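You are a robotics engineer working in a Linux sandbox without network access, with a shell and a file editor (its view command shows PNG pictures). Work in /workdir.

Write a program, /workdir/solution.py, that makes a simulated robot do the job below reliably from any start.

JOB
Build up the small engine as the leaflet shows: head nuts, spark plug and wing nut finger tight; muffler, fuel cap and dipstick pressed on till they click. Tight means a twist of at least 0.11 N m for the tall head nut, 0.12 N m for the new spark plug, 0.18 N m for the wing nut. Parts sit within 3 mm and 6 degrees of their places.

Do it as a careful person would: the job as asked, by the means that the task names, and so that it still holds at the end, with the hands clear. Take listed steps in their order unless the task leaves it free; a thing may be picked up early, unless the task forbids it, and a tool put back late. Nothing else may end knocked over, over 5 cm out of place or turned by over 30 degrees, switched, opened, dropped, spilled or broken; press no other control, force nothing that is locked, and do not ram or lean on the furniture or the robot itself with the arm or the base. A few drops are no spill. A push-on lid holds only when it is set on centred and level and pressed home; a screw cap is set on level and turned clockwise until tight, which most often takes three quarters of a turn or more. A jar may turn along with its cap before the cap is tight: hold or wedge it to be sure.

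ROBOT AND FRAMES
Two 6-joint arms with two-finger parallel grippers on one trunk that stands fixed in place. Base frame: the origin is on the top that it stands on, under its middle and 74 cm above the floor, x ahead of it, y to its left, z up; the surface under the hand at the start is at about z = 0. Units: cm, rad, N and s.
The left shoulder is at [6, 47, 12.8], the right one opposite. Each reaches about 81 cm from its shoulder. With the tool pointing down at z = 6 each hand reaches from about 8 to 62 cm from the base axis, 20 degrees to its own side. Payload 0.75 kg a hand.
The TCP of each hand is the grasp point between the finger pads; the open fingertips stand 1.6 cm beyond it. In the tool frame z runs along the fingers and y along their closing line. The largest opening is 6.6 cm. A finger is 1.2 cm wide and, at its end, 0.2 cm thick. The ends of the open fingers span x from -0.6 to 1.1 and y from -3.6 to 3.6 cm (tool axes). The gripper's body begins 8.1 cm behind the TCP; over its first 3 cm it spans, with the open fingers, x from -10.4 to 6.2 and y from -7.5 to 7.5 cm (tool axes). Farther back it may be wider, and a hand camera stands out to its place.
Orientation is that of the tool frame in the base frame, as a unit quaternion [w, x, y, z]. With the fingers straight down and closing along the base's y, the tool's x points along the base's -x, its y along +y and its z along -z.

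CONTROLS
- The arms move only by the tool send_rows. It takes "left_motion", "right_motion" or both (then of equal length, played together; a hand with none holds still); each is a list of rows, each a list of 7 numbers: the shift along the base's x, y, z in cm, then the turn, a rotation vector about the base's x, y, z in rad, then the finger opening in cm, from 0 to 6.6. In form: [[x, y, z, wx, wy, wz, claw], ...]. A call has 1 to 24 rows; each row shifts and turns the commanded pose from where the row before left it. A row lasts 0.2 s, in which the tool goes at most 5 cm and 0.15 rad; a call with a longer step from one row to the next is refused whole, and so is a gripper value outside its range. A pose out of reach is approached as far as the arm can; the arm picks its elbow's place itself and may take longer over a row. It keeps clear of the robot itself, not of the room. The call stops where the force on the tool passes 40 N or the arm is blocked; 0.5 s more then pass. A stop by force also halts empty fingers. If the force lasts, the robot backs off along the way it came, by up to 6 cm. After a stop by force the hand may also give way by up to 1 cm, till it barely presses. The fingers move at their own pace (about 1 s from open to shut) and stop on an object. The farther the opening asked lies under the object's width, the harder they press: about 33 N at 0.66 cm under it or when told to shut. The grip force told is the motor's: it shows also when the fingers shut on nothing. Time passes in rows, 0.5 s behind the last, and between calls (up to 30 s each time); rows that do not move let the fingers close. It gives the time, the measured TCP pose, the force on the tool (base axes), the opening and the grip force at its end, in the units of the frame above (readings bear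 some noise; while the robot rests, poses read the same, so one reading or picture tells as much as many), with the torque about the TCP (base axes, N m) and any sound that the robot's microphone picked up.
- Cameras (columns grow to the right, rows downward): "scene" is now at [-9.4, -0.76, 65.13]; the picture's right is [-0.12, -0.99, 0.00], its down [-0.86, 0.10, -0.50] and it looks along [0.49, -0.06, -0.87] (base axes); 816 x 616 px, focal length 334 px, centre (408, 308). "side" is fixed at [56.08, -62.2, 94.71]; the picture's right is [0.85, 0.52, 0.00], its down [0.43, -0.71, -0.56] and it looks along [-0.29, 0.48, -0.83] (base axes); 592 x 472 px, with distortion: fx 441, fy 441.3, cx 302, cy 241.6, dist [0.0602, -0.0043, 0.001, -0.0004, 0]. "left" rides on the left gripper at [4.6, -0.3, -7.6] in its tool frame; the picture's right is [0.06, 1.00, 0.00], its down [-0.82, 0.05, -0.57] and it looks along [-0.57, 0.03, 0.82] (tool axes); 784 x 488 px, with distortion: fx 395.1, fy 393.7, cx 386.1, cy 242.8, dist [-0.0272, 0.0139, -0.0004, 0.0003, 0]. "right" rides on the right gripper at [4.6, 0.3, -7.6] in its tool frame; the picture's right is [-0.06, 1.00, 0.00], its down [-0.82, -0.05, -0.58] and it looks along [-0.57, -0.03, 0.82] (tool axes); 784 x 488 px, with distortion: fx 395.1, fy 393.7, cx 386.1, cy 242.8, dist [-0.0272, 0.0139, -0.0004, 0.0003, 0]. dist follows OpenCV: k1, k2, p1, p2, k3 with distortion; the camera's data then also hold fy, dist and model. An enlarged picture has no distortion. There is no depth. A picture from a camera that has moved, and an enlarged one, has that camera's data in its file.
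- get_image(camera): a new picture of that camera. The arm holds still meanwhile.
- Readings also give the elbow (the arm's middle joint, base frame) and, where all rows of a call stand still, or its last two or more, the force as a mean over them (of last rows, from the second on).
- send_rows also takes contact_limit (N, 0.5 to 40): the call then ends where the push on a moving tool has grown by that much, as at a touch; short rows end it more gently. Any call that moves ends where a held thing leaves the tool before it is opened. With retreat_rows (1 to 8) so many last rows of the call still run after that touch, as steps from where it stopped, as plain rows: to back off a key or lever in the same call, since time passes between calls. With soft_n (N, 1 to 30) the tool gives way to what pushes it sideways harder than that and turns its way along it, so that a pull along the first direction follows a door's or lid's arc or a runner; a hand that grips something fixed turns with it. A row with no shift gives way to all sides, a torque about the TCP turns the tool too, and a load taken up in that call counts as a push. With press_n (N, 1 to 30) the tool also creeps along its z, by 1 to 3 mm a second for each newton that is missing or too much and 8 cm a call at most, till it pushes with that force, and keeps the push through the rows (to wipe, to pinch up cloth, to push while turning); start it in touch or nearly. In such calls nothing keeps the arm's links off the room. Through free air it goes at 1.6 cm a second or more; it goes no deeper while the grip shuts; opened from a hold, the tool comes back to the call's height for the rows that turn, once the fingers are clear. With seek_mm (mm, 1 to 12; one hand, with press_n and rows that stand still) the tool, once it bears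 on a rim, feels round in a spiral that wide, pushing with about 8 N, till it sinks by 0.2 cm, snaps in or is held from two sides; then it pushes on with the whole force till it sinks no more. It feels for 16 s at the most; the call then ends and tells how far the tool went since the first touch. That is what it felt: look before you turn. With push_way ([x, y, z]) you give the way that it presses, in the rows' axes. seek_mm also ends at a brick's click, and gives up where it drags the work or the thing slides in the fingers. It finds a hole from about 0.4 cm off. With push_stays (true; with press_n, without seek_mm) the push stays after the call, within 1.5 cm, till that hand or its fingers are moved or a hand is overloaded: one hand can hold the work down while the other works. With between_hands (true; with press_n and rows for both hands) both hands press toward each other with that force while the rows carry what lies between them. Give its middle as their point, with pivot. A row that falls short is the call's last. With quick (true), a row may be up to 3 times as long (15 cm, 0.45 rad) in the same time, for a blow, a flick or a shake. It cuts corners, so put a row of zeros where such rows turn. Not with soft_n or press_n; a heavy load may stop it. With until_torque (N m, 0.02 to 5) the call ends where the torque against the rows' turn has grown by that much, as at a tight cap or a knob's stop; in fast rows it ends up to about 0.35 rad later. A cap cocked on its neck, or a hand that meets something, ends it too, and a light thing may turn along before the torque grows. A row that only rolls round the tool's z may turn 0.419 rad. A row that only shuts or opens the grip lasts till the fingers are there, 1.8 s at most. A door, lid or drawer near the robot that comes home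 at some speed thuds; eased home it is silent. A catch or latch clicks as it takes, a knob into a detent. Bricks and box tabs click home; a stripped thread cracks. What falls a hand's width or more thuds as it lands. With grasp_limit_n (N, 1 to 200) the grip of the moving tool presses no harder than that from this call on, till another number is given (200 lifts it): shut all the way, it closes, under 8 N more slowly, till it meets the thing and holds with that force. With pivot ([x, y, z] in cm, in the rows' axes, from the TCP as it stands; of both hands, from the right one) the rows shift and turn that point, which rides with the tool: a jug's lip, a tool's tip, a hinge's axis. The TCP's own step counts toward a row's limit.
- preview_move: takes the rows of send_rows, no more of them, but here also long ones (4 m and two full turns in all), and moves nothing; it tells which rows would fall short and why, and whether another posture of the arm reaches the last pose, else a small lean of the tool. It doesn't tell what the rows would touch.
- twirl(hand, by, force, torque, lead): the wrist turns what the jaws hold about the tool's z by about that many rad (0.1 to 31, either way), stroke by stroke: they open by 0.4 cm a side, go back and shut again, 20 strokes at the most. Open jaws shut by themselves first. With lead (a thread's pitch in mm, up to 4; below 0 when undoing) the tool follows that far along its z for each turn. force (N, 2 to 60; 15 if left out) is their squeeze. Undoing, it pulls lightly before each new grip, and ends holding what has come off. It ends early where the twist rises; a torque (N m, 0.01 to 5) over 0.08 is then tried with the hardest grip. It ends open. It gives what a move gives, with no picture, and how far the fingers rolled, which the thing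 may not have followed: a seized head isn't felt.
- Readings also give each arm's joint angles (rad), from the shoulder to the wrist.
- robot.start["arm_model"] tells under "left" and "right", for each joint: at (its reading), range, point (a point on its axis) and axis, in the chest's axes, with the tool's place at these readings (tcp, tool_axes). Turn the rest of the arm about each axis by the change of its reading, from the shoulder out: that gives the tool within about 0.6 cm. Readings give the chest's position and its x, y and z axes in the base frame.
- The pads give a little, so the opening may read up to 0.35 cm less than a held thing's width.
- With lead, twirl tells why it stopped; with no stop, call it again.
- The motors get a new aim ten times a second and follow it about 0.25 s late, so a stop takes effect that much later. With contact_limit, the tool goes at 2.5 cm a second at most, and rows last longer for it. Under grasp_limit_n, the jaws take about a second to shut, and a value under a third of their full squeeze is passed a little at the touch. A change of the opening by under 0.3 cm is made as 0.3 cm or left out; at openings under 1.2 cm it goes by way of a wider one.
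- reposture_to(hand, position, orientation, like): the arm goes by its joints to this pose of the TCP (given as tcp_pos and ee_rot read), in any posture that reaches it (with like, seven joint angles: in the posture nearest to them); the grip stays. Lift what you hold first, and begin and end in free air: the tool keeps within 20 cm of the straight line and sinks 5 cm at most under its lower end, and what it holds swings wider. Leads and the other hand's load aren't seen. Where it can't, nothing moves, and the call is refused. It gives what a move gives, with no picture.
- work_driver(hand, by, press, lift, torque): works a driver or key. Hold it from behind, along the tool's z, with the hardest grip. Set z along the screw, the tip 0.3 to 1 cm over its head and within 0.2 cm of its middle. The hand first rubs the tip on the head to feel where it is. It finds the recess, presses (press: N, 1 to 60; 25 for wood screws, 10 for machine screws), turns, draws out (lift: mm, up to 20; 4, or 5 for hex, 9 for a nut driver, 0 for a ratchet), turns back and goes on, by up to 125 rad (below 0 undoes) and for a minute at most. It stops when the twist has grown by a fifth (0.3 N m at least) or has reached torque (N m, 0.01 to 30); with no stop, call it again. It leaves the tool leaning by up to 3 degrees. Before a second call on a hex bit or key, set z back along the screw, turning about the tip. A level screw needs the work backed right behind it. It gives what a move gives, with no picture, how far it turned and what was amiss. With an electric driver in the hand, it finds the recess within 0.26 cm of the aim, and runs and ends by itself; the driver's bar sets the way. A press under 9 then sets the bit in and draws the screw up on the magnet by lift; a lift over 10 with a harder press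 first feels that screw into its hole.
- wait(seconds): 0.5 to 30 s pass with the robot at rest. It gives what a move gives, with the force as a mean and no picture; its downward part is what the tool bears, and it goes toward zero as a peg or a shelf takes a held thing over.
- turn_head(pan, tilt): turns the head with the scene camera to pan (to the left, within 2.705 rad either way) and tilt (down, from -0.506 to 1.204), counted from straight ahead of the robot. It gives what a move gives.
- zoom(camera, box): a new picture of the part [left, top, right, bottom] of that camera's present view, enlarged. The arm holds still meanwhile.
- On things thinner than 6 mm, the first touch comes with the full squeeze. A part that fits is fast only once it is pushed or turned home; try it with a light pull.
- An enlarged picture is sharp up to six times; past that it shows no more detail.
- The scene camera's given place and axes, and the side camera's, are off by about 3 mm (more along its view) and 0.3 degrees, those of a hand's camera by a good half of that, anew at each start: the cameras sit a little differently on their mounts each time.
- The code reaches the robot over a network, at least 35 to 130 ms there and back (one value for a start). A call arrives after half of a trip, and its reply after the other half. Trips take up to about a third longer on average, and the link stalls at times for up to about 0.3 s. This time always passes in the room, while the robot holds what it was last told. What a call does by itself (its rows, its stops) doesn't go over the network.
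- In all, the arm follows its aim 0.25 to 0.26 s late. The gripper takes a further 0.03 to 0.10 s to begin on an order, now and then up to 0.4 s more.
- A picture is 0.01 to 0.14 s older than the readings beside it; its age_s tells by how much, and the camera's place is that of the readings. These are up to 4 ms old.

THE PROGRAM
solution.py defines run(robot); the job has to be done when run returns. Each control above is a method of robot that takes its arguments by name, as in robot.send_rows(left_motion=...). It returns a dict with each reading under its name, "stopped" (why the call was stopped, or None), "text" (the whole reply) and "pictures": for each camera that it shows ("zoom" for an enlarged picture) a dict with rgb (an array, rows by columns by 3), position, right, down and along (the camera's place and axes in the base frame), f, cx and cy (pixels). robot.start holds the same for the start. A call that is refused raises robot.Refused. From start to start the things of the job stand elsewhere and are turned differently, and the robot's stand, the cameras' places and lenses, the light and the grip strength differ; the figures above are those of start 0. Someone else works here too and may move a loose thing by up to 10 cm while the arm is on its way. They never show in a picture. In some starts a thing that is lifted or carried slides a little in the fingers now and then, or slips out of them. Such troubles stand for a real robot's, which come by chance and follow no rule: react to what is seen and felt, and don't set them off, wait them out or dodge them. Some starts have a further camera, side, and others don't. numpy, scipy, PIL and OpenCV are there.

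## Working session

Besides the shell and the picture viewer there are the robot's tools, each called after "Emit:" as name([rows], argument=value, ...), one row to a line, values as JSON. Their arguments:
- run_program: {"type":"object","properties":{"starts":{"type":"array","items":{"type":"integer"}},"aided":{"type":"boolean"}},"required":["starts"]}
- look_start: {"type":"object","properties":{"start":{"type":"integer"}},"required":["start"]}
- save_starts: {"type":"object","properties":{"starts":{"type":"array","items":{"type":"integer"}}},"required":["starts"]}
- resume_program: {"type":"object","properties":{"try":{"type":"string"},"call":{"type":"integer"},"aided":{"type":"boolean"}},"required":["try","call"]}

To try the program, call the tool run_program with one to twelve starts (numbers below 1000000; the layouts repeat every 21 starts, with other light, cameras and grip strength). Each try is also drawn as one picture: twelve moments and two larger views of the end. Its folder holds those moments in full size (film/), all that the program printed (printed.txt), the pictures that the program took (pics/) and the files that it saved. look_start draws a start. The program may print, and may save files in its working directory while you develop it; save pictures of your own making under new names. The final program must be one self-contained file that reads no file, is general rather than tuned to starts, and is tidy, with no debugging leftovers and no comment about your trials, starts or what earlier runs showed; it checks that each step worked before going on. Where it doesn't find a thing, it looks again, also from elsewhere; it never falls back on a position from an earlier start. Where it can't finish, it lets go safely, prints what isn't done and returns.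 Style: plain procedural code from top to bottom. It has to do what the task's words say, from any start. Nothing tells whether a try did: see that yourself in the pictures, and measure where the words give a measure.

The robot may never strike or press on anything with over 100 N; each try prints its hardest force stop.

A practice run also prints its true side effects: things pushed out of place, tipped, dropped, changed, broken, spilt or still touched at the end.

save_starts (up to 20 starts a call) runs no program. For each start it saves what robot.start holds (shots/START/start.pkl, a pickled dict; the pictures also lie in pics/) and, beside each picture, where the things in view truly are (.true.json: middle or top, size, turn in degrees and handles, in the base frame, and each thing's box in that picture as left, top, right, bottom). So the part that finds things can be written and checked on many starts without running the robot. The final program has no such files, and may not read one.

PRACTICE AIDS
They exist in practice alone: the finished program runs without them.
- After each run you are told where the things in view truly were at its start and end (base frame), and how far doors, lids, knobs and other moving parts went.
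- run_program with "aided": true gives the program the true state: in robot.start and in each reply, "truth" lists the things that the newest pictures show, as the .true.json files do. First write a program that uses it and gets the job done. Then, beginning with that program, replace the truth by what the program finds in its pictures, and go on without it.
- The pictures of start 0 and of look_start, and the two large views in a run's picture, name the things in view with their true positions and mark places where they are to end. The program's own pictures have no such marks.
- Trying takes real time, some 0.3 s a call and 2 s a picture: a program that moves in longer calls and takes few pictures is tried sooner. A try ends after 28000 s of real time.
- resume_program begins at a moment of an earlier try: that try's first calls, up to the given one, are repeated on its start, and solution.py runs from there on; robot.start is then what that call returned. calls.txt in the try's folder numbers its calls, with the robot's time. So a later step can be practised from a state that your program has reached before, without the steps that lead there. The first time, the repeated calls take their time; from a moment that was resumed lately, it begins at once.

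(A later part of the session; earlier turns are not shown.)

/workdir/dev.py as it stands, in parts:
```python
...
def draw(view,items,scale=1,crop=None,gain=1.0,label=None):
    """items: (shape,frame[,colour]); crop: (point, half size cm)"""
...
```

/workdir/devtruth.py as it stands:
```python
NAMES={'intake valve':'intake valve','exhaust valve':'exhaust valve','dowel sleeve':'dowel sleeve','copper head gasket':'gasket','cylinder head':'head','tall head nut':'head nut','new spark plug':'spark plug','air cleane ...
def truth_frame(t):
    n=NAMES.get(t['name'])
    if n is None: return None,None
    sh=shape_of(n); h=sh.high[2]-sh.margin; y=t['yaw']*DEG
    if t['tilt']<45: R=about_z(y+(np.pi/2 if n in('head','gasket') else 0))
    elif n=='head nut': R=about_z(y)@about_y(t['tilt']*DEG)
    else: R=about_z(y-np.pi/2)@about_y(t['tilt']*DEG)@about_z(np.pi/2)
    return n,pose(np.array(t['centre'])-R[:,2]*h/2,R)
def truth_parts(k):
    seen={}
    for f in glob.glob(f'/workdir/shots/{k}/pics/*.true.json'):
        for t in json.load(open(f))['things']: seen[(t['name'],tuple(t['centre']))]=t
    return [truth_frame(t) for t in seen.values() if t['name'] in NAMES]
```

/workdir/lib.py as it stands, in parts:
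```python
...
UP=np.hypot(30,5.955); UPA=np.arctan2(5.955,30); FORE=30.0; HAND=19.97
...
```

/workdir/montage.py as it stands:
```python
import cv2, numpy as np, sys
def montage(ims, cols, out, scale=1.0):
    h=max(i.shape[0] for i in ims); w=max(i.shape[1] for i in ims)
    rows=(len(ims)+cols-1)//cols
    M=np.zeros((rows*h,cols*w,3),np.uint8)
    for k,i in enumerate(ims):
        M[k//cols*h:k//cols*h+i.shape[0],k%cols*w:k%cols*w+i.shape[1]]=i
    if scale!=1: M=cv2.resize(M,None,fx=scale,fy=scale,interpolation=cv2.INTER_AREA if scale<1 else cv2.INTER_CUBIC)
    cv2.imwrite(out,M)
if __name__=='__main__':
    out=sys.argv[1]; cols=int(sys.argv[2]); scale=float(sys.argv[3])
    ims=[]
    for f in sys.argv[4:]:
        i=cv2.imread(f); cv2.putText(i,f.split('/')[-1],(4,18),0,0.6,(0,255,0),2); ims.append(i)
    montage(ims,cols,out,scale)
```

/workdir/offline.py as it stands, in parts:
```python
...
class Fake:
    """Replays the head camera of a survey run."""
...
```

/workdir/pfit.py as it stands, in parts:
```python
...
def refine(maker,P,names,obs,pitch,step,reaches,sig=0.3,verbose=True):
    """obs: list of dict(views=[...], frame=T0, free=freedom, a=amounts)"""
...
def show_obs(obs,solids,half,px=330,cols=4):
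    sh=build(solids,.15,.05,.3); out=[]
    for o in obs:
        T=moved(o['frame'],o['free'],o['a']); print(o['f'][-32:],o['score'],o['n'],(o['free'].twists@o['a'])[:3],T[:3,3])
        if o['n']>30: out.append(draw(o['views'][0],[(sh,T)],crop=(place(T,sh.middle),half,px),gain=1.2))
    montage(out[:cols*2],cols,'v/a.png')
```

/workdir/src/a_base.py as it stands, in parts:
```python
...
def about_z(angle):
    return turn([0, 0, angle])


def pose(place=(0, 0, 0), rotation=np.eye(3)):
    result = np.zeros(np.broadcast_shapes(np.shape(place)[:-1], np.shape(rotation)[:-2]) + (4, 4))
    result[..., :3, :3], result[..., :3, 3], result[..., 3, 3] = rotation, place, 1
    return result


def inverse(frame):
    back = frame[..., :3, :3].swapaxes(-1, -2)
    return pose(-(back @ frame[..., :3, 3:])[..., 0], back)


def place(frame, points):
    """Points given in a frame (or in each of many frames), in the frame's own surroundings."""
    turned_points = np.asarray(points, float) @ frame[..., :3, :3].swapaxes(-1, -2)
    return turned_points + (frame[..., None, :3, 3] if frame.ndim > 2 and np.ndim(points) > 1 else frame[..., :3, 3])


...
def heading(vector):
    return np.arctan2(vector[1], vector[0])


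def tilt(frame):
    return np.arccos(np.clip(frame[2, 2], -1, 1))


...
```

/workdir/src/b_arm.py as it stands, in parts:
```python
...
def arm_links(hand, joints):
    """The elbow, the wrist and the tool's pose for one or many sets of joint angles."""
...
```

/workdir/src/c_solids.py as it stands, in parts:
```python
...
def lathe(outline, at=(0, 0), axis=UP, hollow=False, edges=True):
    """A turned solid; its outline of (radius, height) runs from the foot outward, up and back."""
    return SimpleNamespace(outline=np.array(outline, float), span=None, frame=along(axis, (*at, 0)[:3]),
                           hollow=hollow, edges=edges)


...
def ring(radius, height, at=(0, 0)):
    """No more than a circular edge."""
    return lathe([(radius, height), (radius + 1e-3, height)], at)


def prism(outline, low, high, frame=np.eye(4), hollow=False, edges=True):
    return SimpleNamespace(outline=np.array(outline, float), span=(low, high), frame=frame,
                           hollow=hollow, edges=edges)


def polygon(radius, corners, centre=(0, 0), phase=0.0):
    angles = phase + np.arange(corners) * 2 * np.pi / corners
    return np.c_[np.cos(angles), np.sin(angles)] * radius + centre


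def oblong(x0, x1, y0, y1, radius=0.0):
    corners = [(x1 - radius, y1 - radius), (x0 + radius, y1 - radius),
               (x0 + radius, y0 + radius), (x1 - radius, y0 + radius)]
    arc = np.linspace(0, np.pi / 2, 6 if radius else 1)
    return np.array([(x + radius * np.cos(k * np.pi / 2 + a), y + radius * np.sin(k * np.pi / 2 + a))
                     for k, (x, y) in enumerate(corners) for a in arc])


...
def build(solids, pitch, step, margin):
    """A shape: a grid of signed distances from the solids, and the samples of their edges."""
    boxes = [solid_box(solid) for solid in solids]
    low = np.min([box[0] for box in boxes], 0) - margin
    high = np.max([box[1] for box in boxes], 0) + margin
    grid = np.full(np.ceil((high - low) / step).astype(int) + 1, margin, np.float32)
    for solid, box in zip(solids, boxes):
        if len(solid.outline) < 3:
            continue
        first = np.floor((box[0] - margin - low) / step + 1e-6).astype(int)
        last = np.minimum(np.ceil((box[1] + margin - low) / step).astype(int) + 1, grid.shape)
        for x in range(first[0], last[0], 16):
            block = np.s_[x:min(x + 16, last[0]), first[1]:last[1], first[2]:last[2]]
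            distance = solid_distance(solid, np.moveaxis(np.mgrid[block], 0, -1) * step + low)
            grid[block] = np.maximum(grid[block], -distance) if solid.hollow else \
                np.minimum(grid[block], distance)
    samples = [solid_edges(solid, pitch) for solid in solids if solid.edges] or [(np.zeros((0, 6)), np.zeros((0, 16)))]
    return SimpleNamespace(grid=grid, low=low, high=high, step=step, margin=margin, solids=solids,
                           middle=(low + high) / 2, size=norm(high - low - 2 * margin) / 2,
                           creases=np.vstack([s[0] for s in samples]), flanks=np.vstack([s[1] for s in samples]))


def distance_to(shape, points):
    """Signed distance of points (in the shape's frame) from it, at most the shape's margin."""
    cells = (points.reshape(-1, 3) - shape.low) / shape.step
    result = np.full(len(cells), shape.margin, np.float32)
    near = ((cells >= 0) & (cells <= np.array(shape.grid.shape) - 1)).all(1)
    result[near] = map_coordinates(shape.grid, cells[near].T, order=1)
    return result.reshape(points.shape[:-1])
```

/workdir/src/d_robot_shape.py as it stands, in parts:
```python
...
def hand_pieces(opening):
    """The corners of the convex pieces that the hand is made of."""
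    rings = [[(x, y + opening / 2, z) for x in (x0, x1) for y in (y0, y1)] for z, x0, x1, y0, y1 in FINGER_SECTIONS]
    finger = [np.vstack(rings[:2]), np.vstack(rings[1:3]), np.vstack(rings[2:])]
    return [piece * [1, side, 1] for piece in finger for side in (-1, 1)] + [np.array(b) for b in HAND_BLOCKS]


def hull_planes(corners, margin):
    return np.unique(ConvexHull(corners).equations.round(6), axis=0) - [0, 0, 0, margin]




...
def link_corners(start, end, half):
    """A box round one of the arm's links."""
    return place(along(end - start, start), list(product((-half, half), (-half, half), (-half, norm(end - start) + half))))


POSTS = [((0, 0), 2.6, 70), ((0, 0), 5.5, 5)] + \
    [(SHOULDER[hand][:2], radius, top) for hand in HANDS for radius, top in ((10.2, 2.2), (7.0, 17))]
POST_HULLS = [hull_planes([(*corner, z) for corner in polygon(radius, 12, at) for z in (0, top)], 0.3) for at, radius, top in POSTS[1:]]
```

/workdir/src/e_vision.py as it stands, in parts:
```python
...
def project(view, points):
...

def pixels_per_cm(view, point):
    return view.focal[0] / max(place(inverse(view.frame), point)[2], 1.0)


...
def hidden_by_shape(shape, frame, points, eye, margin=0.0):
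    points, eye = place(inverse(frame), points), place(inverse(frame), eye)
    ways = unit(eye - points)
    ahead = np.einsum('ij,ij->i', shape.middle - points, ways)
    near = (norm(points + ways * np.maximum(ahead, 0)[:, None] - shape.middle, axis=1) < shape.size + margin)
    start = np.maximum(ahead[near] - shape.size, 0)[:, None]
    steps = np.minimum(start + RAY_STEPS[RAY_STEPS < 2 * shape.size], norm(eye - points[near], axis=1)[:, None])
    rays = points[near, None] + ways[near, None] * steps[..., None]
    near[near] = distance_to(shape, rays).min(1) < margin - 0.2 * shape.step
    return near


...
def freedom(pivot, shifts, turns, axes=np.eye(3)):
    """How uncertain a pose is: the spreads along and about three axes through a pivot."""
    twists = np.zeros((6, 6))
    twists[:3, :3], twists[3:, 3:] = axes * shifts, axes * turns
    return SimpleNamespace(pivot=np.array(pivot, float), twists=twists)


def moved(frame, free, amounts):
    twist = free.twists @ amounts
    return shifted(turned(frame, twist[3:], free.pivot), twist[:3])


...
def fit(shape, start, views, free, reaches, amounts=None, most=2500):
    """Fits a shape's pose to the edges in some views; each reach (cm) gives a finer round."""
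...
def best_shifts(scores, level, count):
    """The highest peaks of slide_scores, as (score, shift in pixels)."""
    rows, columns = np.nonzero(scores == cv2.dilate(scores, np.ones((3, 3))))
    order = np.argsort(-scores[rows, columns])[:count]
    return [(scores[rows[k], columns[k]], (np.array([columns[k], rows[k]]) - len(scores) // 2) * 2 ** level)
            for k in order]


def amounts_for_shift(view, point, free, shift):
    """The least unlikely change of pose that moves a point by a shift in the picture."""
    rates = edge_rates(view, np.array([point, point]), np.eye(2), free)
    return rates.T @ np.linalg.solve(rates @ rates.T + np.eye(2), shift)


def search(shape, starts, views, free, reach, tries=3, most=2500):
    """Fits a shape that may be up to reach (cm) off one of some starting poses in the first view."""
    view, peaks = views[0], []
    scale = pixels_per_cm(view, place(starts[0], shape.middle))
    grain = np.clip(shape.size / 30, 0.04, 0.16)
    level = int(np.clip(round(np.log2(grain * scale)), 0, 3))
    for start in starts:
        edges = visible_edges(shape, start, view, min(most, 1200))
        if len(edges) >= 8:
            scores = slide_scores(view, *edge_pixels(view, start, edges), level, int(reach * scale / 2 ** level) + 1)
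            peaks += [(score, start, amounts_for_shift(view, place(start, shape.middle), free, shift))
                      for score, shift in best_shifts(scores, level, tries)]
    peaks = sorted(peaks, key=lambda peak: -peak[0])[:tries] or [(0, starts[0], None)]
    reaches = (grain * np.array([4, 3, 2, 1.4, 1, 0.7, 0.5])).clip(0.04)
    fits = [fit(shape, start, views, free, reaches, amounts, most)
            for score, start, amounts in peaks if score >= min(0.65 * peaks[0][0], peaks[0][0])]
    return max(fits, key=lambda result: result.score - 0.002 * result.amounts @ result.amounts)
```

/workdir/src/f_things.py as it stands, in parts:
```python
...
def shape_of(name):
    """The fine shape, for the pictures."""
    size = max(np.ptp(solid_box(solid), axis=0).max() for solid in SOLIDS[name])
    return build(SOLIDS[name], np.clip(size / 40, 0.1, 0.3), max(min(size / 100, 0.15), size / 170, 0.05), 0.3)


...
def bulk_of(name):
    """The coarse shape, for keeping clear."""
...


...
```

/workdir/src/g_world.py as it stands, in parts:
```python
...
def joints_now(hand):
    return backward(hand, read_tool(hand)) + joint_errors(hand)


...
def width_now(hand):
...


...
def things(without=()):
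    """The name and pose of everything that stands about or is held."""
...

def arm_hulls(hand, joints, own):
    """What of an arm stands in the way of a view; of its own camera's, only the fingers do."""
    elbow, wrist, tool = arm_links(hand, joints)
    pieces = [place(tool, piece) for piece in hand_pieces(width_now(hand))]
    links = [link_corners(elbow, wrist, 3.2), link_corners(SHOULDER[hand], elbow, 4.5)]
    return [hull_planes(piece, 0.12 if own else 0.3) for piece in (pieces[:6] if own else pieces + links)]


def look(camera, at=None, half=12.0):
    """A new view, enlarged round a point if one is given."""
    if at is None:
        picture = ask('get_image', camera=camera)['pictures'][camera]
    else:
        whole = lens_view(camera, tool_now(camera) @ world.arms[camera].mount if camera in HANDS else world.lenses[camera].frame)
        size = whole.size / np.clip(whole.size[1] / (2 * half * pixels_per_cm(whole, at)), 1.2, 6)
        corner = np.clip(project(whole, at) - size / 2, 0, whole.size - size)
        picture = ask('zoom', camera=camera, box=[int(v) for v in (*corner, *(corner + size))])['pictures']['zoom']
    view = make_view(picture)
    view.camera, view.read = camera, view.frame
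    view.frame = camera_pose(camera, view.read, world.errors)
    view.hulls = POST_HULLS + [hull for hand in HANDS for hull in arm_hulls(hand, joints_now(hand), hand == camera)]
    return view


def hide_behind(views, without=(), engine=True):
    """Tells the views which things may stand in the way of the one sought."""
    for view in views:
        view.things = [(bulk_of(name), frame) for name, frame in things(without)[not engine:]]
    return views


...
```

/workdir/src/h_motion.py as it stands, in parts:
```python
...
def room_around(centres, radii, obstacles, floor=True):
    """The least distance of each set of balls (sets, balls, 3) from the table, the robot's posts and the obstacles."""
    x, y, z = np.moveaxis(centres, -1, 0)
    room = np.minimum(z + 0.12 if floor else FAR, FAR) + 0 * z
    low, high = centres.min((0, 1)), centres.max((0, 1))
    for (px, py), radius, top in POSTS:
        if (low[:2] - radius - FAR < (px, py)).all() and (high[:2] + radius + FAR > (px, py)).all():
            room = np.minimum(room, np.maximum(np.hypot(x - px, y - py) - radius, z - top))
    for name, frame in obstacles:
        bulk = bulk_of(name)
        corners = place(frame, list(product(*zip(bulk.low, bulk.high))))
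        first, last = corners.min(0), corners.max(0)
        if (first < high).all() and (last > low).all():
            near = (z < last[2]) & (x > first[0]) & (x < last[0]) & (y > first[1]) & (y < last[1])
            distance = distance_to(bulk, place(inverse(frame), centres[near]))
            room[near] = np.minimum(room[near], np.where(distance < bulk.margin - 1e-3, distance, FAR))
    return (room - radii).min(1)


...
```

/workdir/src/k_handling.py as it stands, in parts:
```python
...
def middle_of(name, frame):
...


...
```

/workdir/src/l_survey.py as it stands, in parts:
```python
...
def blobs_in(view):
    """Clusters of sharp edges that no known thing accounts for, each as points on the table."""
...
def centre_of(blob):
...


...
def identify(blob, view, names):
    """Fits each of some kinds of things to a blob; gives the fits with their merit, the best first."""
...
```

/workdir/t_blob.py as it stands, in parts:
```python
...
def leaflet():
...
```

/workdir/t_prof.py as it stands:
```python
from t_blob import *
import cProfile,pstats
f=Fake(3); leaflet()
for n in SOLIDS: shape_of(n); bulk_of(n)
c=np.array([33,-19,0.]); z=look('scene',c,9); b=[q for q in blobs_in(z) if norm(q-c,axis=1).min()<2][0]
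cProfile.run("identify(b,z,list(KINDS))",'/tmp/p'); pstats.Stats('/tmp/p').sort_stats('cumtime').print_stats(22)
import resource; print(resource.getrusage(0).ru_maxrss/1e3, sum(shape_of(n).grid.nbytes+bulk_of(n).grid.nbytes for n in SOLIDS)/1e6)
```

```bash
cd /workdir && python3 - <<'EOF'
s=open('src/c_solids.py').read()
s=s.replace("""    return SimpleNamespace(grid=grid, low=low""","""    grid = np.round(grid.clip(-margin, margin) * 127 / margin).astype(np.int8)
    return SimpleNamespace(grid=grid, low=low""")
s=s.replace("result[near] = map_coordinates(shape.grid, cells[near].T, order=1)","result[near] = map_coordinates(shape.grid, cells[near].T, np.float32, order=1) * shape.margin / 127")
open('src/c_solids.py','w').write(s)

s=open('src/e_vision.py').read()
s=s.replace("""            peaks += [(score, start, amounts_for_shift(view, place(start, shape.middle), free, shift))
                      for score, shift in best_shifts(scores, level, tries)]
    peaks = sorted(peaks, key=lambda peak: -peak[0])[:tries] or [(0, starts[0], None)]""","""            peaks += [(score, start, shift) for score, shift in best_shifts(scores, level, tries)]
    peaks = sorted(peaks, key=lambda peak: -peak[0])[:tries] or [(0, starts[0], np.zeros(2))]""")
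s=s.replace("""    fits = [fit(shape, start, views, free, reaches, amounts, most)
            for score, start, amounts in peaks if""","""    fits = [fit(shape, start, views, free, reaches, amounts_for_shift(view, place(start, shape.middle), free, shift), most)
            for score, start, shift in peaks if""")
s=s.replace("""    near = (norm(points + ways * np.maximum(ahead, 0)[:, None] - shape.middle, axis=1) < shape.size + margin)
""","""    near = norm(points + ways * np.maximum(ahead, 0)[:, None] - shape.middle, axis=1) < shape.size + margin
    if not near.any():
        return near
""")
s=s.replace('''def pixels_per_cm(''','''def shows_in(view, corners):
    """Whether something with these corners may reach into the picture."""
    pixels = project(view, corners)
    return place(inverse(view.frame), corners)[:, 2].max() > 0 and (pixels.max(0) > 0).all() and (pixels.min(0) < view.size).all()


def pixels_per_cm(''')
open('src/e_vision.py','w').write(s)

s=open('src/d_robot_shape.py').read()
a=s.index("POST_HULLS")
s=s[:a]+"POST_CORNERS = [np.array([(*corner, z) for corner in polygon(radius + 0.3, 12, at) for z in (0, top)]) for at, radius, top in POSTS]\n"
open('src/d_robot_shape.py','w').write(s)

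s=open('src/g_world.py').read()
a=s.index("def arm_hulls"); b=s.index("def look(")
s=s[:a]+'''def hide_behind_robot(view, camera, postures):
    """Tells a view what of the robot stands in its way; of a camera's own arm, only the fingers do."""
    pieces = [(corners, 0.3) for corners in POST_CORNERS[1:]]
    for hand, joints in postures.items():
        elbow, wrist, tool = arm_links(hand, joints)
        corners = [place(tool, piece) for piece in hand_pieces(width_now(hand))]
        corners += [link_corners(elbow, wrist, 3.2), link_corners(SHOULDER[hand], elbow, 4.5)]
        pieces += [(piece, 0.12) for piece in corners[:6]] if hand == camera else [(piece, 0.3) for piece in corners]
    view.hulls = [hull_planes(corners, margin) for corners, margin in pieces if shows_in(view, corners)]
    return view


'''+s[b:]
s=s.replace("""    view.hulls = POST_HULLS + [hull for hand in HANDS for hull in arm_hulls(hand, joints_now(hand), hand == camera)]
    return view
""","""    return hide_behind_robot(view, camera, {hand: joints_now(hand) for hand in HANDS})
""")
s=s.replace("""        view.things = [(bulk_of(name), frame) for name, frame in things(without)[not engine:]]""","""        view.things = [(bulk_of(name), frame) for name, frame in things(without)[not engine:]
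                       if shows_in(view, box_corners(shape_of(name), frame))]""")
open('src/g_world.py','w').write(s)
s=open('src/c_solids.py').read()
s=s.replace('''def distance_to(''','''def box_corners(shape, frame):
    return place(frame, list(product(*zip(shape.low, shape.high))))


def distance_to(''')
open('src/c_solids.py','w').write(s)
s=open('src/h_motion.py').read()
s=s.replace("corners = place(frame, list(product(*zip(bulk.low, bulk.high))))","corners = box_corners(bulk, frame)")
open('src/h_motion.py','w').write(s)
EOF
python3 t_prof.py | cut -c1-130 | tail -26 | awk 'NR<9||NR>23'
cat > t_blob2.py <<'EOF'
from t_blob import *
out=[]
for k in map(int,sys.argv[1:]):
    f=Fake(k); leaflet(); v=look('scene'); B=blobs_in(v)
    for b in B:
        c=centre_of(b)
        z=look('scene',c,9); bs=[q for q in blobs_in(z) if norm(q-c,axis=1).min()<max(1.5,norm(b-c,axis=1).max())]
        if not bs: continue
        R=identify(bs[0],z,list(KINDS)+['rack'])
        for r in R: r.information=None
        out.append(dict(k=k,c=c,n=len(bs[0]),R=R,truth=[t for t in f.truth.values() if norm(np.array(t['centre'])-c)<6]))
pickle.dump(out,open(f'/tmp/blobs{sys.argv[1]}.pkl','wb'))
EOF
export OMP_NUM_THREADS=1; (time python3 t_blob2.py 0 1 2 3 4) 2>&1 | grep -v '^$' & python3 t_blob2.py 5 6 7 8 9; wait
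```

```text
   ncalls  tottime  percall  cumtime  percall filename:lineno(function)
        1    0.000    0.000    2.221    2.221 {built-in method builtins.exec}
        1    0.000    0.000    2.221    2.221 <string>:1(<module>)
        1    0.001    0.001    2.221    2.221 /workdir/src/l_survey.py:73(identify)
       14    0.004    0.000    2.113    0.151 /workdir/src/e_vision.py:225(search)
      629    0.004    0.000    1.139    0.002 /workdir/src/e_vision.py:99(visible_edges)
     1314    0.235    0.000    0.920    0.001 /workdir/src/e_vision.py:57(hidden_by_shape)
      643    0.031    0.000    0.775    0.001 /workdir/src/e_vision.py:88(own_edges)


233.972 16.054305
[ -1.  -66.5  71.5  52. ] [32.09 -7.22]
[ -1.  -56.5  66.5  62. ] [26.78  2.7 ]
[ -1.  -56.5  71.   62.5] [31.83  2.84]
[ -1.  -67.   71.   51.5] [31.44 -7.59]
[ -1. -57.  71.  62.] [31.67  2.54]
[ -1.  -56.5  71.5  62. ] [32.18  2.86]
[ -1.  -62.   71.5  56.5] [32.2  -2.64]
[ -1.  -56.5  71.5  62. ] [31.99  2.82]
[ -1.  -57.5  71.   61.5] [31.81  2.01]
[ -1.  -52.   71.   66.5] [32.15  7.32]
real	3m4.529s
user	3m2.391s
sys	0m0.609s
```

```bash
cd /workdir && cat > t_blob3.py <<'EOF'
from dev import *
O=pickle.load(open('/tmp/blobs0.pkl','rb'))+pickle.load(open('/tmp/blobs5.pkl','rb'))
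good={}; rest=[]
for o in O:
    if not o['R']: continue
    r=o['R'][0]; m=middle_of(r.name,r.frame); tr=[t for t in o['truth'] if NAMES[t['name']]==r.name and norm(m-t['centre'])<1.5]
    if tr or (r.name in('rack','fuel cap','muffler') and r.score>.5 and r.covered>.3): good.setdefault(r.name,[]).append([r.score,r.covered,r.shown,*r.tint,r.merit-(o['R'][1].merit if len(o['R'])>1 else 0)])
    elif r.merit>.33 or o['n']>60: rest.append((o['k'],o['c'][:2].round(),o['n'],[NAMES[t['name']] for t in o['truth']],*[f'| {r.name} {r.score:.2f} {r.covered:.2f} {r.shown:.2f} {r.tint.round(1)}' for r in o['R'][:1]]))
for n,v in good.items(): v=np.array(v); print(f'{n:14s}',len(v),'min',v.min(0),'med',np.median(v,0),'max',v.max(0)[3:5])
for r in rest: print(*r)
EOF
python3 t_blob3.py
```

```text
head           9 min [ 0.68  0.98  0.8  -0.65 -0.04  0.32] med [ 0.74  0.99  1.   -0.47 -0.    0.5 ] max [-0.34  0.08]
rack           13 min [ 0.59  0.53  0.62 -0.59  0.36  0.3 ] med [ 0.64  0.78  1.   -0.41  0.4   0.39] max [-0.22  0.46]
gasket         9 min [ 0.45  0.66  0.66 -1.05  0.89  0.09] med [ 0.7   0.7   1.   -0.99  0.95  0.38] max [-0.9  1. ]
element        8 min [ 0.74  0.94  0.92 -0.9   0.55  0.42] med [ 0.81  0.98  0.99 -0.69  0.67  0.49] max [-0.49  0.7 ]
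muffler        7 min [ 0.62  0.83  1.   -0.71 -0.01  0.35] med [ 0.64  0.92  1.   -0.59  0.07  0.4 ] max [-0.41  0.11]
strainer       10 min [ 0.47  0.93  0.98 -0.49 -0.02  0.21] med [ 0.73  0.96  1.   -0.36  0.01  0.42] max [-0.3   0.07]
lid            10 min [ 0.8   0.93  0.99 -0.76  0.58  0.27] med [ 0.83  0.95  1.   -0.67  0.85  0.3 ] max [-0.43  0.98]
head nut       33 min [ 0.32  0.75  0.48 -1.21 -0.07  0.02] med [ 0.73  0.85  1.   -1.02 -0.02  0.42] max [-0.69  0.09]
fuel cap       6 min [ 0.54  0.74  0.47 -1.22  0.02  0.05] med [ 0.58  0.91  0.98 -1.21  0.04  0.23] max [-0.82  0.59]
intake valve   6 min [ 0.53  0.82  0.68 -0.46  0.01  0.02] med [ 0.69  0.9   1.   -0.39  0.03  0.15] max [-0.35  0.19]
wing nut       9 min [ 0.54  0.83  0.98 -0.48  0.03  0.25] med [ 0.62  0.89  1.   -0.39  0.1   0.32] max [-0.29  0.17]
pan            10 min [ 0.64  0.95  0.39 -1.3  -0.08  0.07] med [ 0.79  0.98  1.   -1.06 -0.02  0.19] max [-0.71  0.05]
dowel sleeve   19 min [ 0.5   0.76  0.78 -0.55  0.24  0.11] med [ 0.64  0.89  1.   -0.53  0.27  0.41] max [-0.44  0.31]
exhaust valve  7 min [ 0.69  0.83  1.   -1.1   0.31  0.08] med [ 0.75  0.84  1.   -1.    0.36  0.11] max [-0.94  0.41]
0 [55. -7.] 142 [] | rack 0.29 0.99 0.66 [-0.2  0.1]
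1 [44. 26.] 1725 ['gasket'] | head 0.81 1.00 0.76 [-0.5  0. ]
1 [23. -2.] 512 [] | element 0.80 0.95 0.99 [-0.5  0.7]
2 [ 49. -17.] 25 [] | dowel sleeve 0.34 1.00 1.00 [0. 0.]
3 [44. 40.] 1437 [] | gasket 0.70 0.68 0.92 [-0.9  0.9]
3 [ 6. 37.] 972 [] | element 0.51 0.51 0.79 [-0.5  0.1]
3 [48. 13.] 42 [] | pan 0.57 1.00 0.35 [-1.2  0. ]
4 [20.  3.] 196 ['intake valve'] | exhaust valve 0.55 0.87 0.98 [-0.4  0.1]
4 [ 3. 36.] 29 [] | pan 0.45 0.86 0.21 [-0.9  0. ]
4 [52. -8.] 619 [] | rack 0.35 0.71 0.87 [-0.1  0.2]
5 [59.  2.] 337 [] | fuel cap 0.43 0.99 1.00 [-1.2  0.1]
5 [23. -7.] 174 [] | head nut 0.74 0.89 1.00 [-0.7 -0.1]
5 [48. -1.] 79 ['pan'] | strainer 0.46 1.00 0.61 [-0. -0.]
5 [ 45. -34.] 604 [] | rack 0.34 1.00 0.72 [-0.1  0.3]
6 [47. 19.] 227 [] | fuel cap 0.31 0.85 1.00 [-1.2  0.1]
6 [ 47. -11.] 25 [] | exhaust valve 0.39 1.00 1.00 [-0.  0.]
7 [54. -2.] 358 ['element'] | muffler 0.44 0.75 0.91 [-0.7  0.5]
7 [  2. -37.] 9 [] | dowel sleeve 0.36 1.00 0.64 [-1.1  0. ]
8 [ 4. 36.] 33 [] | exhaust valve 0.38 1.00 0.89 [-0.  0.]
9 [21.  6.] 512 ['intake valve'] | head 0.74 1.00 0.25 [-0.4 -0. ]
9 [41. 41.] 296 [] | fuel cap 0.41 0.97 1.01 [-1.2  0. ]
9 [ 46. -17.] 347 [] | rack 0.36 1.00 0.97 [-0.2  0.4]
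```

```bash
cd /workdir && cat > t_look.py <<'EOF'
from t_blob import *
O=pickle.load(open('/tmp/blobs0.pkl','rb'))+pickle.load(open('/tmp/blobs5.pkl','rb'))
ims=[]
for name,ks in (('fuel cap',(1,2,8,9)),('muffler',(0,2,6,7)),('rack',(2,6,7,9)),('wing nut',(0,2,7,8))):
    for k in ks:
        o=max((o for o in O if o['k']==k and o['R'] and o['R'][0].name==name),key=lambda o:o['R'][0].score); r=o['R'][0]
        f=Fake(k); m=middle_of(name,r.frame); half=shape_of(name).size+.2
        if name=='rack': m=place(r.frame,[0,-7.2*np.sign(r.frame[1,1]),7.5]); half=4.2
        z=look('scene',m,9); ims.append(draw(z,[(shape_of(name),r.frame)]*(k==ks[0]),crop=(m,half,230),gain=1.3))
montage(ims,4,'v/a.png')
EOF
python3 t_look.py
```

```text
Traceback (most recent call last):
  File "/workdir/t_look.py", line 6, in <module>
    o=max((o for o in O if o['k']==k and o['R'] and o['R'][0].name==name),key=lambda o:o['R'][0].score); r=o['R'][0]
ValueError: max() iterable argument is empty
```

View /workdir/v/a.png

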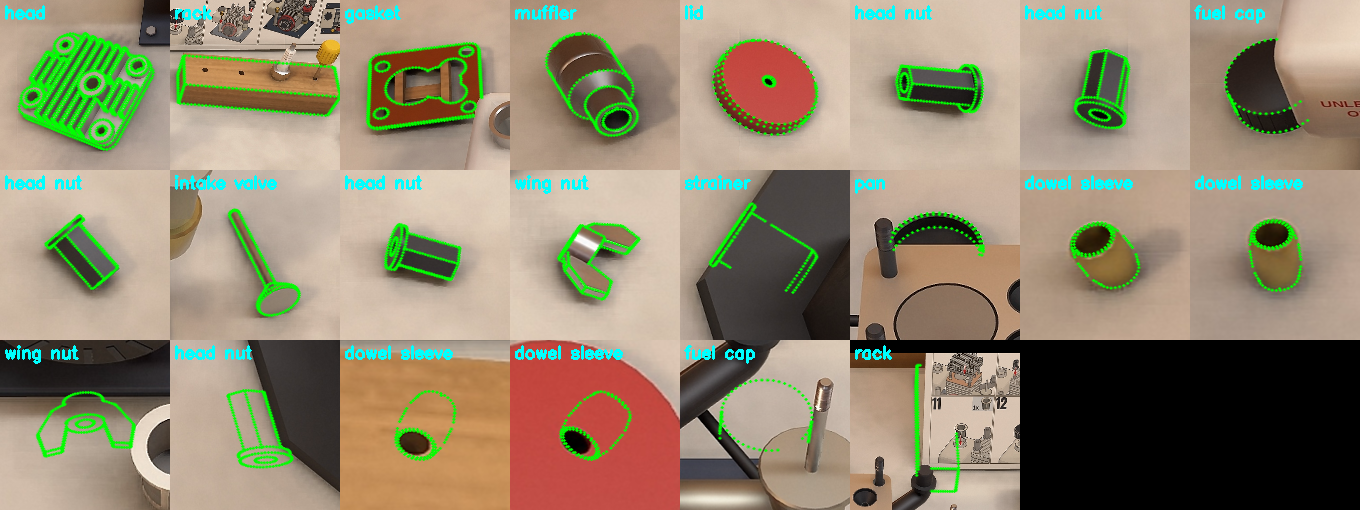

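```bash
cd /workdir && python3 - <<'EOF'
s=open('t_look.py').read()
s=s.replace("""    for k in ks:
        o=max((o for o in O if o['k']==k and o['R'] and o['R'][0].name==name),key=lambda o:o['R'][0].score); r=o['R'][0]
""","""    L=sorted((o for o in O if o['R'] and o['R'][0].name==name and o['R'][0].shown>.9 and o['R'][0].covered>.7),key=lambda o:-o['R'][0].score)[:4]; ks=[o['k'] for o in L]; print(name,ks)
    for o in L:
        k=o['k']; r=o['R'][0]
""")
open('t_look.py','w').write(s)
EOF
rm v/a.png; python3 t_look.py
```

```text
fuel cap [2, 4, 8, 1]
muffler [0, 8, 9, 4]
rack [6, 2, 4, 1]
wing nut [9, 4, 6, 5]
```

View /workdir/v/a.png

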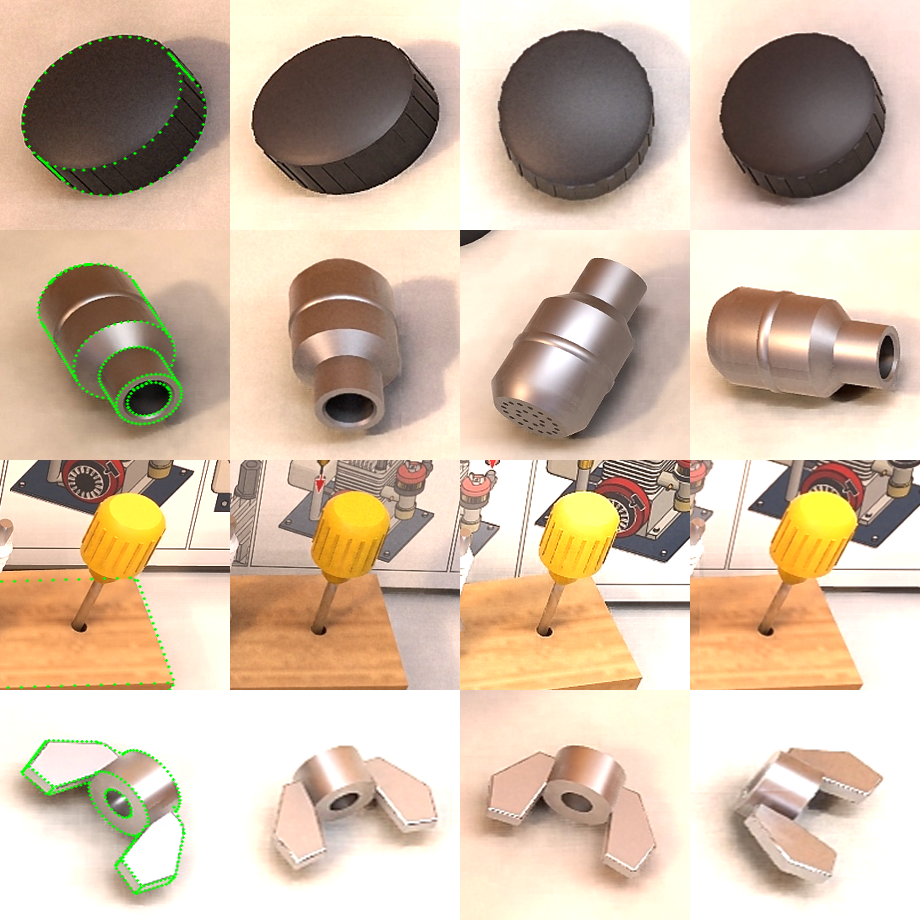

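```bash
cd /workdir && cat > m_three.py <<'EOF'
from t_blob import *
from pfit import refine, show_obs, load_obs
O=pickle.load(open('/tmp/blobs0.pkl','rb'))+pickle.load(open('/tmp/blobs5.pkl','rb'))
def obs_of(name,least,make):
    L={o['k']:o for o in sorted(O,key=lambda o:o['R'][0].merit if o['R'] else 0) if o['R'] and o['R'][0].name==name and o['R'][0].shown>.9 and o['R'][0].score>least}
    obs=[]
    for k,o in L.items():
        f=Fake(k); F,free=make(o['R'][0].frame); z=look('scene',free.pivot,9); hide_behind([z]); z.things=z.things[:1]
        obs.append(dict(views=[z],frame=F,free=free,a=np.zeros(6),f=str(k)))
    return obs
flat=lambda F:pose((*F[:2,3],0),about_z(heading(F[:3,0])))
what=sys.argv[1]
if what=='cap':
    cap=lambda P:[lathe([(0,0),(P['r'],0),(P['r'],P['h']),(P['r2'],2.0),(0,2.0)])]
    cap=lambda P:[lathe([(0,0),(P['r'],0),(P['r'],P['h']),(0,2.0)])]
    obs=obs_of('fuel cap',.3,lambda F:(flat(F),freedom(F[:3,3],[.3,.3,.01],[.003,.003,0])))
    P=refine(cap,dict(r=2.3,h=1.75),['r','h'],obs,.12,.05,[.3,.25,.2,.15,.1,.1,.07]); show_obs(obs,cap(P),3,230)
if what=='muffler':
    mu=lambda P:[lathe([(P['ri'],0),(P['r0'],0),(P['r0'],P['h0']),(P['r'],P['h1']),(P['r'],P['hb']-.2),(P['rb'],P['hb']),(P['r'],P['hb']+.2),(P['r'],P['h2']),(P['rt'],P['h3']),(0,P['h3']),(0,1.8),(P['ri'],1.8)])]
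    obs=obs_of('muffler',.5,lambda F:(F,freedom(middle_of('muffler',F),[.3,.3,.1],[.03,.03,.05])))
    P=dict(ri=.88,r0=1.33,h0=1.88,r=2.0,h1=2.68,hb=4.6,rb=2.1,h2=6.8,rt=1.5,h3=7.5)
    P=refine(mu,P,list(P),obs,.15,.06,[.3,.25,.2,.15,.1,.1,.07]); show_obs(obs,mu(P),4.6,230); print([round(tilt(moved(o['frame'],o['free'],o['a']))/DEG,1) for o in obs])
if what=='dip':
    rk=lambda P:[prism(oblong(-P['w'],P['w'],-P['l'],P['l']),0,P['h'])]+[ring(P['rh'],P['h'],(0,y)) for y in (P['y1'],P['y2'])]
    obs=obs_of('rack',.55,lambda F:(flat(F@pose(rotation=about_z(np.pi*(F[1,1]<0)))),freedom(F[:3,3],[.3,.3,.02],[.003,.003,.03])))
    P=dict(w=2.5,l=10,h=4.15,rh=.33,y1=7.2,y2=2.4); P=refine(rk,P,list(P),obs,.3,.12,[.3,.25,.2,.15,.1,.1,.07]); H=P['h']
    di=lambda P:[lathe([(0,0),(P['r0'],0),(P['r0'],P['h0']),(P['r1'],P['h1']),(P['r1'],P['h2']),(P['r'],P['h2']),(P['r'],P['h3']),(P['rt'],P['h4']),(0,P['h4'])])]
    for o in obs:
        F=moved(o['frame'],o['free'],o['a']); o['views'][0].things.append((build([prism(oblong(-2.5,2.5,-10,10),0,H)],.8,.3,3),F)); o['rack']=F
        o['frame']=F@pose((0,-7.25,.5)); o['free']=freedom(place(o['frame'],UP*3.6),[.1,.1,.03],[.03,.03,0]); o['a']=np.zeros(6)
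    P=dict(r0=.19,h0=7.0,r1=.56,h1=7.4,h2=8.2,r=1.16,h3=10,rt=.87,h4=10.4); P=refine(di,P,list(P),obs,.12,.05,[.5,.4,.3,.25,.2,.15,.1,.1,.07])
    for o in obs: T=moved(o['frame'],o['free'],o['a']); print(place(inverse(o['rack']),place(T,UP*3.6)),round(tilt(T)/DEG,1),end=' ')
    show_obs(obs,di(P),5.5,330)
EOF
python3 m_three.py cap; python3 m_three.py muffler; python3 m_three.py dip
```

```text
r=2.361, h=1.748
6 [0.81] 103 [ 0.31  0.02 -0.  ] [45.67 18.26 -0.  ]
9 [0.84] 103 [ 0.07  0.09 -0.  ] [39.91 40.94 -0.  ]
5 [0.83] 103 [ 0.11 -0.04  0.  ] [58.11  1.64  0.  ]
1 [0.73] 102 [ 0.02  0.06 -0.  ] [18.04 17.39 -0.  ]
4 [0.8] 102 [ 0.1   0.01 -0.  ] [31.04 45.49 -0.  ]
8 [0.75] 98 [ 0.05 -0.05  0.  ] [8.81 3.46 0.  ]
2 [0.78] 103 [0.12 0.16 0.  ] [25.83 41.24  0.  ]
ri=1.008, r0=1.341, h0=1.893, r=2.087, h1=2.691, hb=4.594, rb=2.170, h2=6.787, rt=1.586, h3=7.479
2 [0.64] 314 [-0.01 -0.02  0.  ] [44.84 37.26  2.38]
4 [0.63] 323 [-0.04 -0.01  0.03] [54.33 21.81  2.41]
5 [0.66] 320 [ 0.02  0.01 -0.04] [23.26 21.83  2.3 ]
7 [0.63] 276 [ 0.01  0.   -0.03] [15.06 30.85  2.28]
8 [0.67] 305 [ 0.    0.02 -0.03] [43.26 37.42  2.2 ]
9 [0.7] 277 [-0.01 -0.    0.  ] [34.4  31.29  2.34]
0 [0.65] 309 [-0.07 -0.04  0.05] [44.43 38.7   2.32]
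[np.float64(90.2), np.float64(90.2), np.float64(90.0), np.float64(89.9), np.float64(90.2), np.float64(89.8), np.float64(90.0)]
w=2.800, l=9.994, h=3.993, rh=0.358, y1=7.190, y2=2.392
r0=0.194, h0=7.000(±0.30), r1=1.151, h1=7.513(±0.04), h2=7.528(±0.04), r=1.176, h3=9.428(±0.04), rt=0.880, h4=9.810(±0.04)
[ 0.02 -7.12  4.09] 1.5 [ 0.07 -7.14  4.1 ] 2.2 [ 0.03 -7.16  4.09] 1.2 [ 0.07 -7.14  4.1 ] 1.8 [ 0.09 -7.16  4.1 ] 2.0 [ 0.03 -7.12  4.09] 1.9 [ 0.06 -7.14  4.1 ] 1.9 [ 0.06 -7.13  4.1 ] 1.8 [ 0.03 -7.13  4.1 ] 1.5 0 [0.7] 231 [ 0.03  0.12 -0.01] [ 43.71 -37.11   0.48]
7 [0.68] 229 [ 0.03  0.13 -0.  ] [ 36.79 -30.54   0.5 ]
5 [0.74] 229 [ 0.07  0.07 -0.01] [ 36.   -42.18   0.54]
4 [0.68] 232 [0.05 0.12 0.  ] [ 47.17 -29.05   0.5 ]
3 [0.64] 231 [0.09 0.09 0.  ] [ 46.45 -36.36   0.51]
8 [0.67] 232 [ 0.04  0.12 -0.01] [ 44.27 -47.08   0.52]
1 [0.65] 230 [0.06 0.12 0.  ] [ 46.36 -38.68   0.5 ]
6 [0.71] 232 [ 0.05  0.12 -0.  ] [ 40.83 -34.12   0.49]
2 [0.63] 230 [0.03 0.12 0.  ] [ 45.39 -26.12   0.51]
```

```bash
cd /workdir && sed -i "s/o\['frame'\]=F@pose((0,-7.25,.5)); o\['free'\]=freedom(place(o\['frame'\],UP\*3.6),\[.1,.1,.03\],\[.03,.03,0\])/o['frame']=F@pose((0,-7.2,0)); o['free']=freedom(place(o['frame'],UP*3.6),[.02,.02,.01],[.003,.003,0])/; s/P=dict(r0=.19,h0=7.0,r1=.56,h1=7.4,h2=8.2,r=1.16,h3=10,rt=.87,h4=10.4); P=refine(di,P,list(P),obs,.12,.05,\[.5,.4,/P=dict(r0=.19,h0=6.9,r1=.58,h1=7.5,h2=8.3,r=1.16,h3=10.2,rt=.87,h4=10.6); P=refine(di,P,[n for n in P if n!='r1'],obs,.12,.05,[/; s/show_obs(obs,di(P),5.5,330)/[o.update(n=0) for o in obs[4:]]; show_obs(obs,di(P),5.5,400)/; s/oblong(-2.5,2.5,-10,10)/oblong(-2.8,2.8,-10,10)/" m_three.py && rm -f v/a.png && python3 m_three.py dip | head -3 | cut -c1-300
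```

```text
w=2.800, l=9.994, h=3.993, rh=0.358, y1=7.190, y2=2.392
r0=0.189, h0=6.632, h1=7.113, h2=7.967, r=1.148, h3=9.960, rt=0.860, h4=10.282
[ 0.04 -7.12  3.6 ] 0.9 [ 0.08 -7.11  3.6 ] 1.2 [ 0.04 -7.15  3.61] 0.8 [ 0.06 -7.11  3.6 ] 0.7 [ 0.06 -7.11  3.6 ] 0.9 [ 0.05 -7.11  3.6 ] 1.0 [ 0.05 -7.11  3.6 ] 0.7 [ 0.06 -7.12  3.6 ] 1.1 [ 0.05 -7.13  3.6 ] 1.0 0 [0.64] 215 [ 0.05  0.08 -0.  ] [ 43.75 -37.07  -0.01]
```

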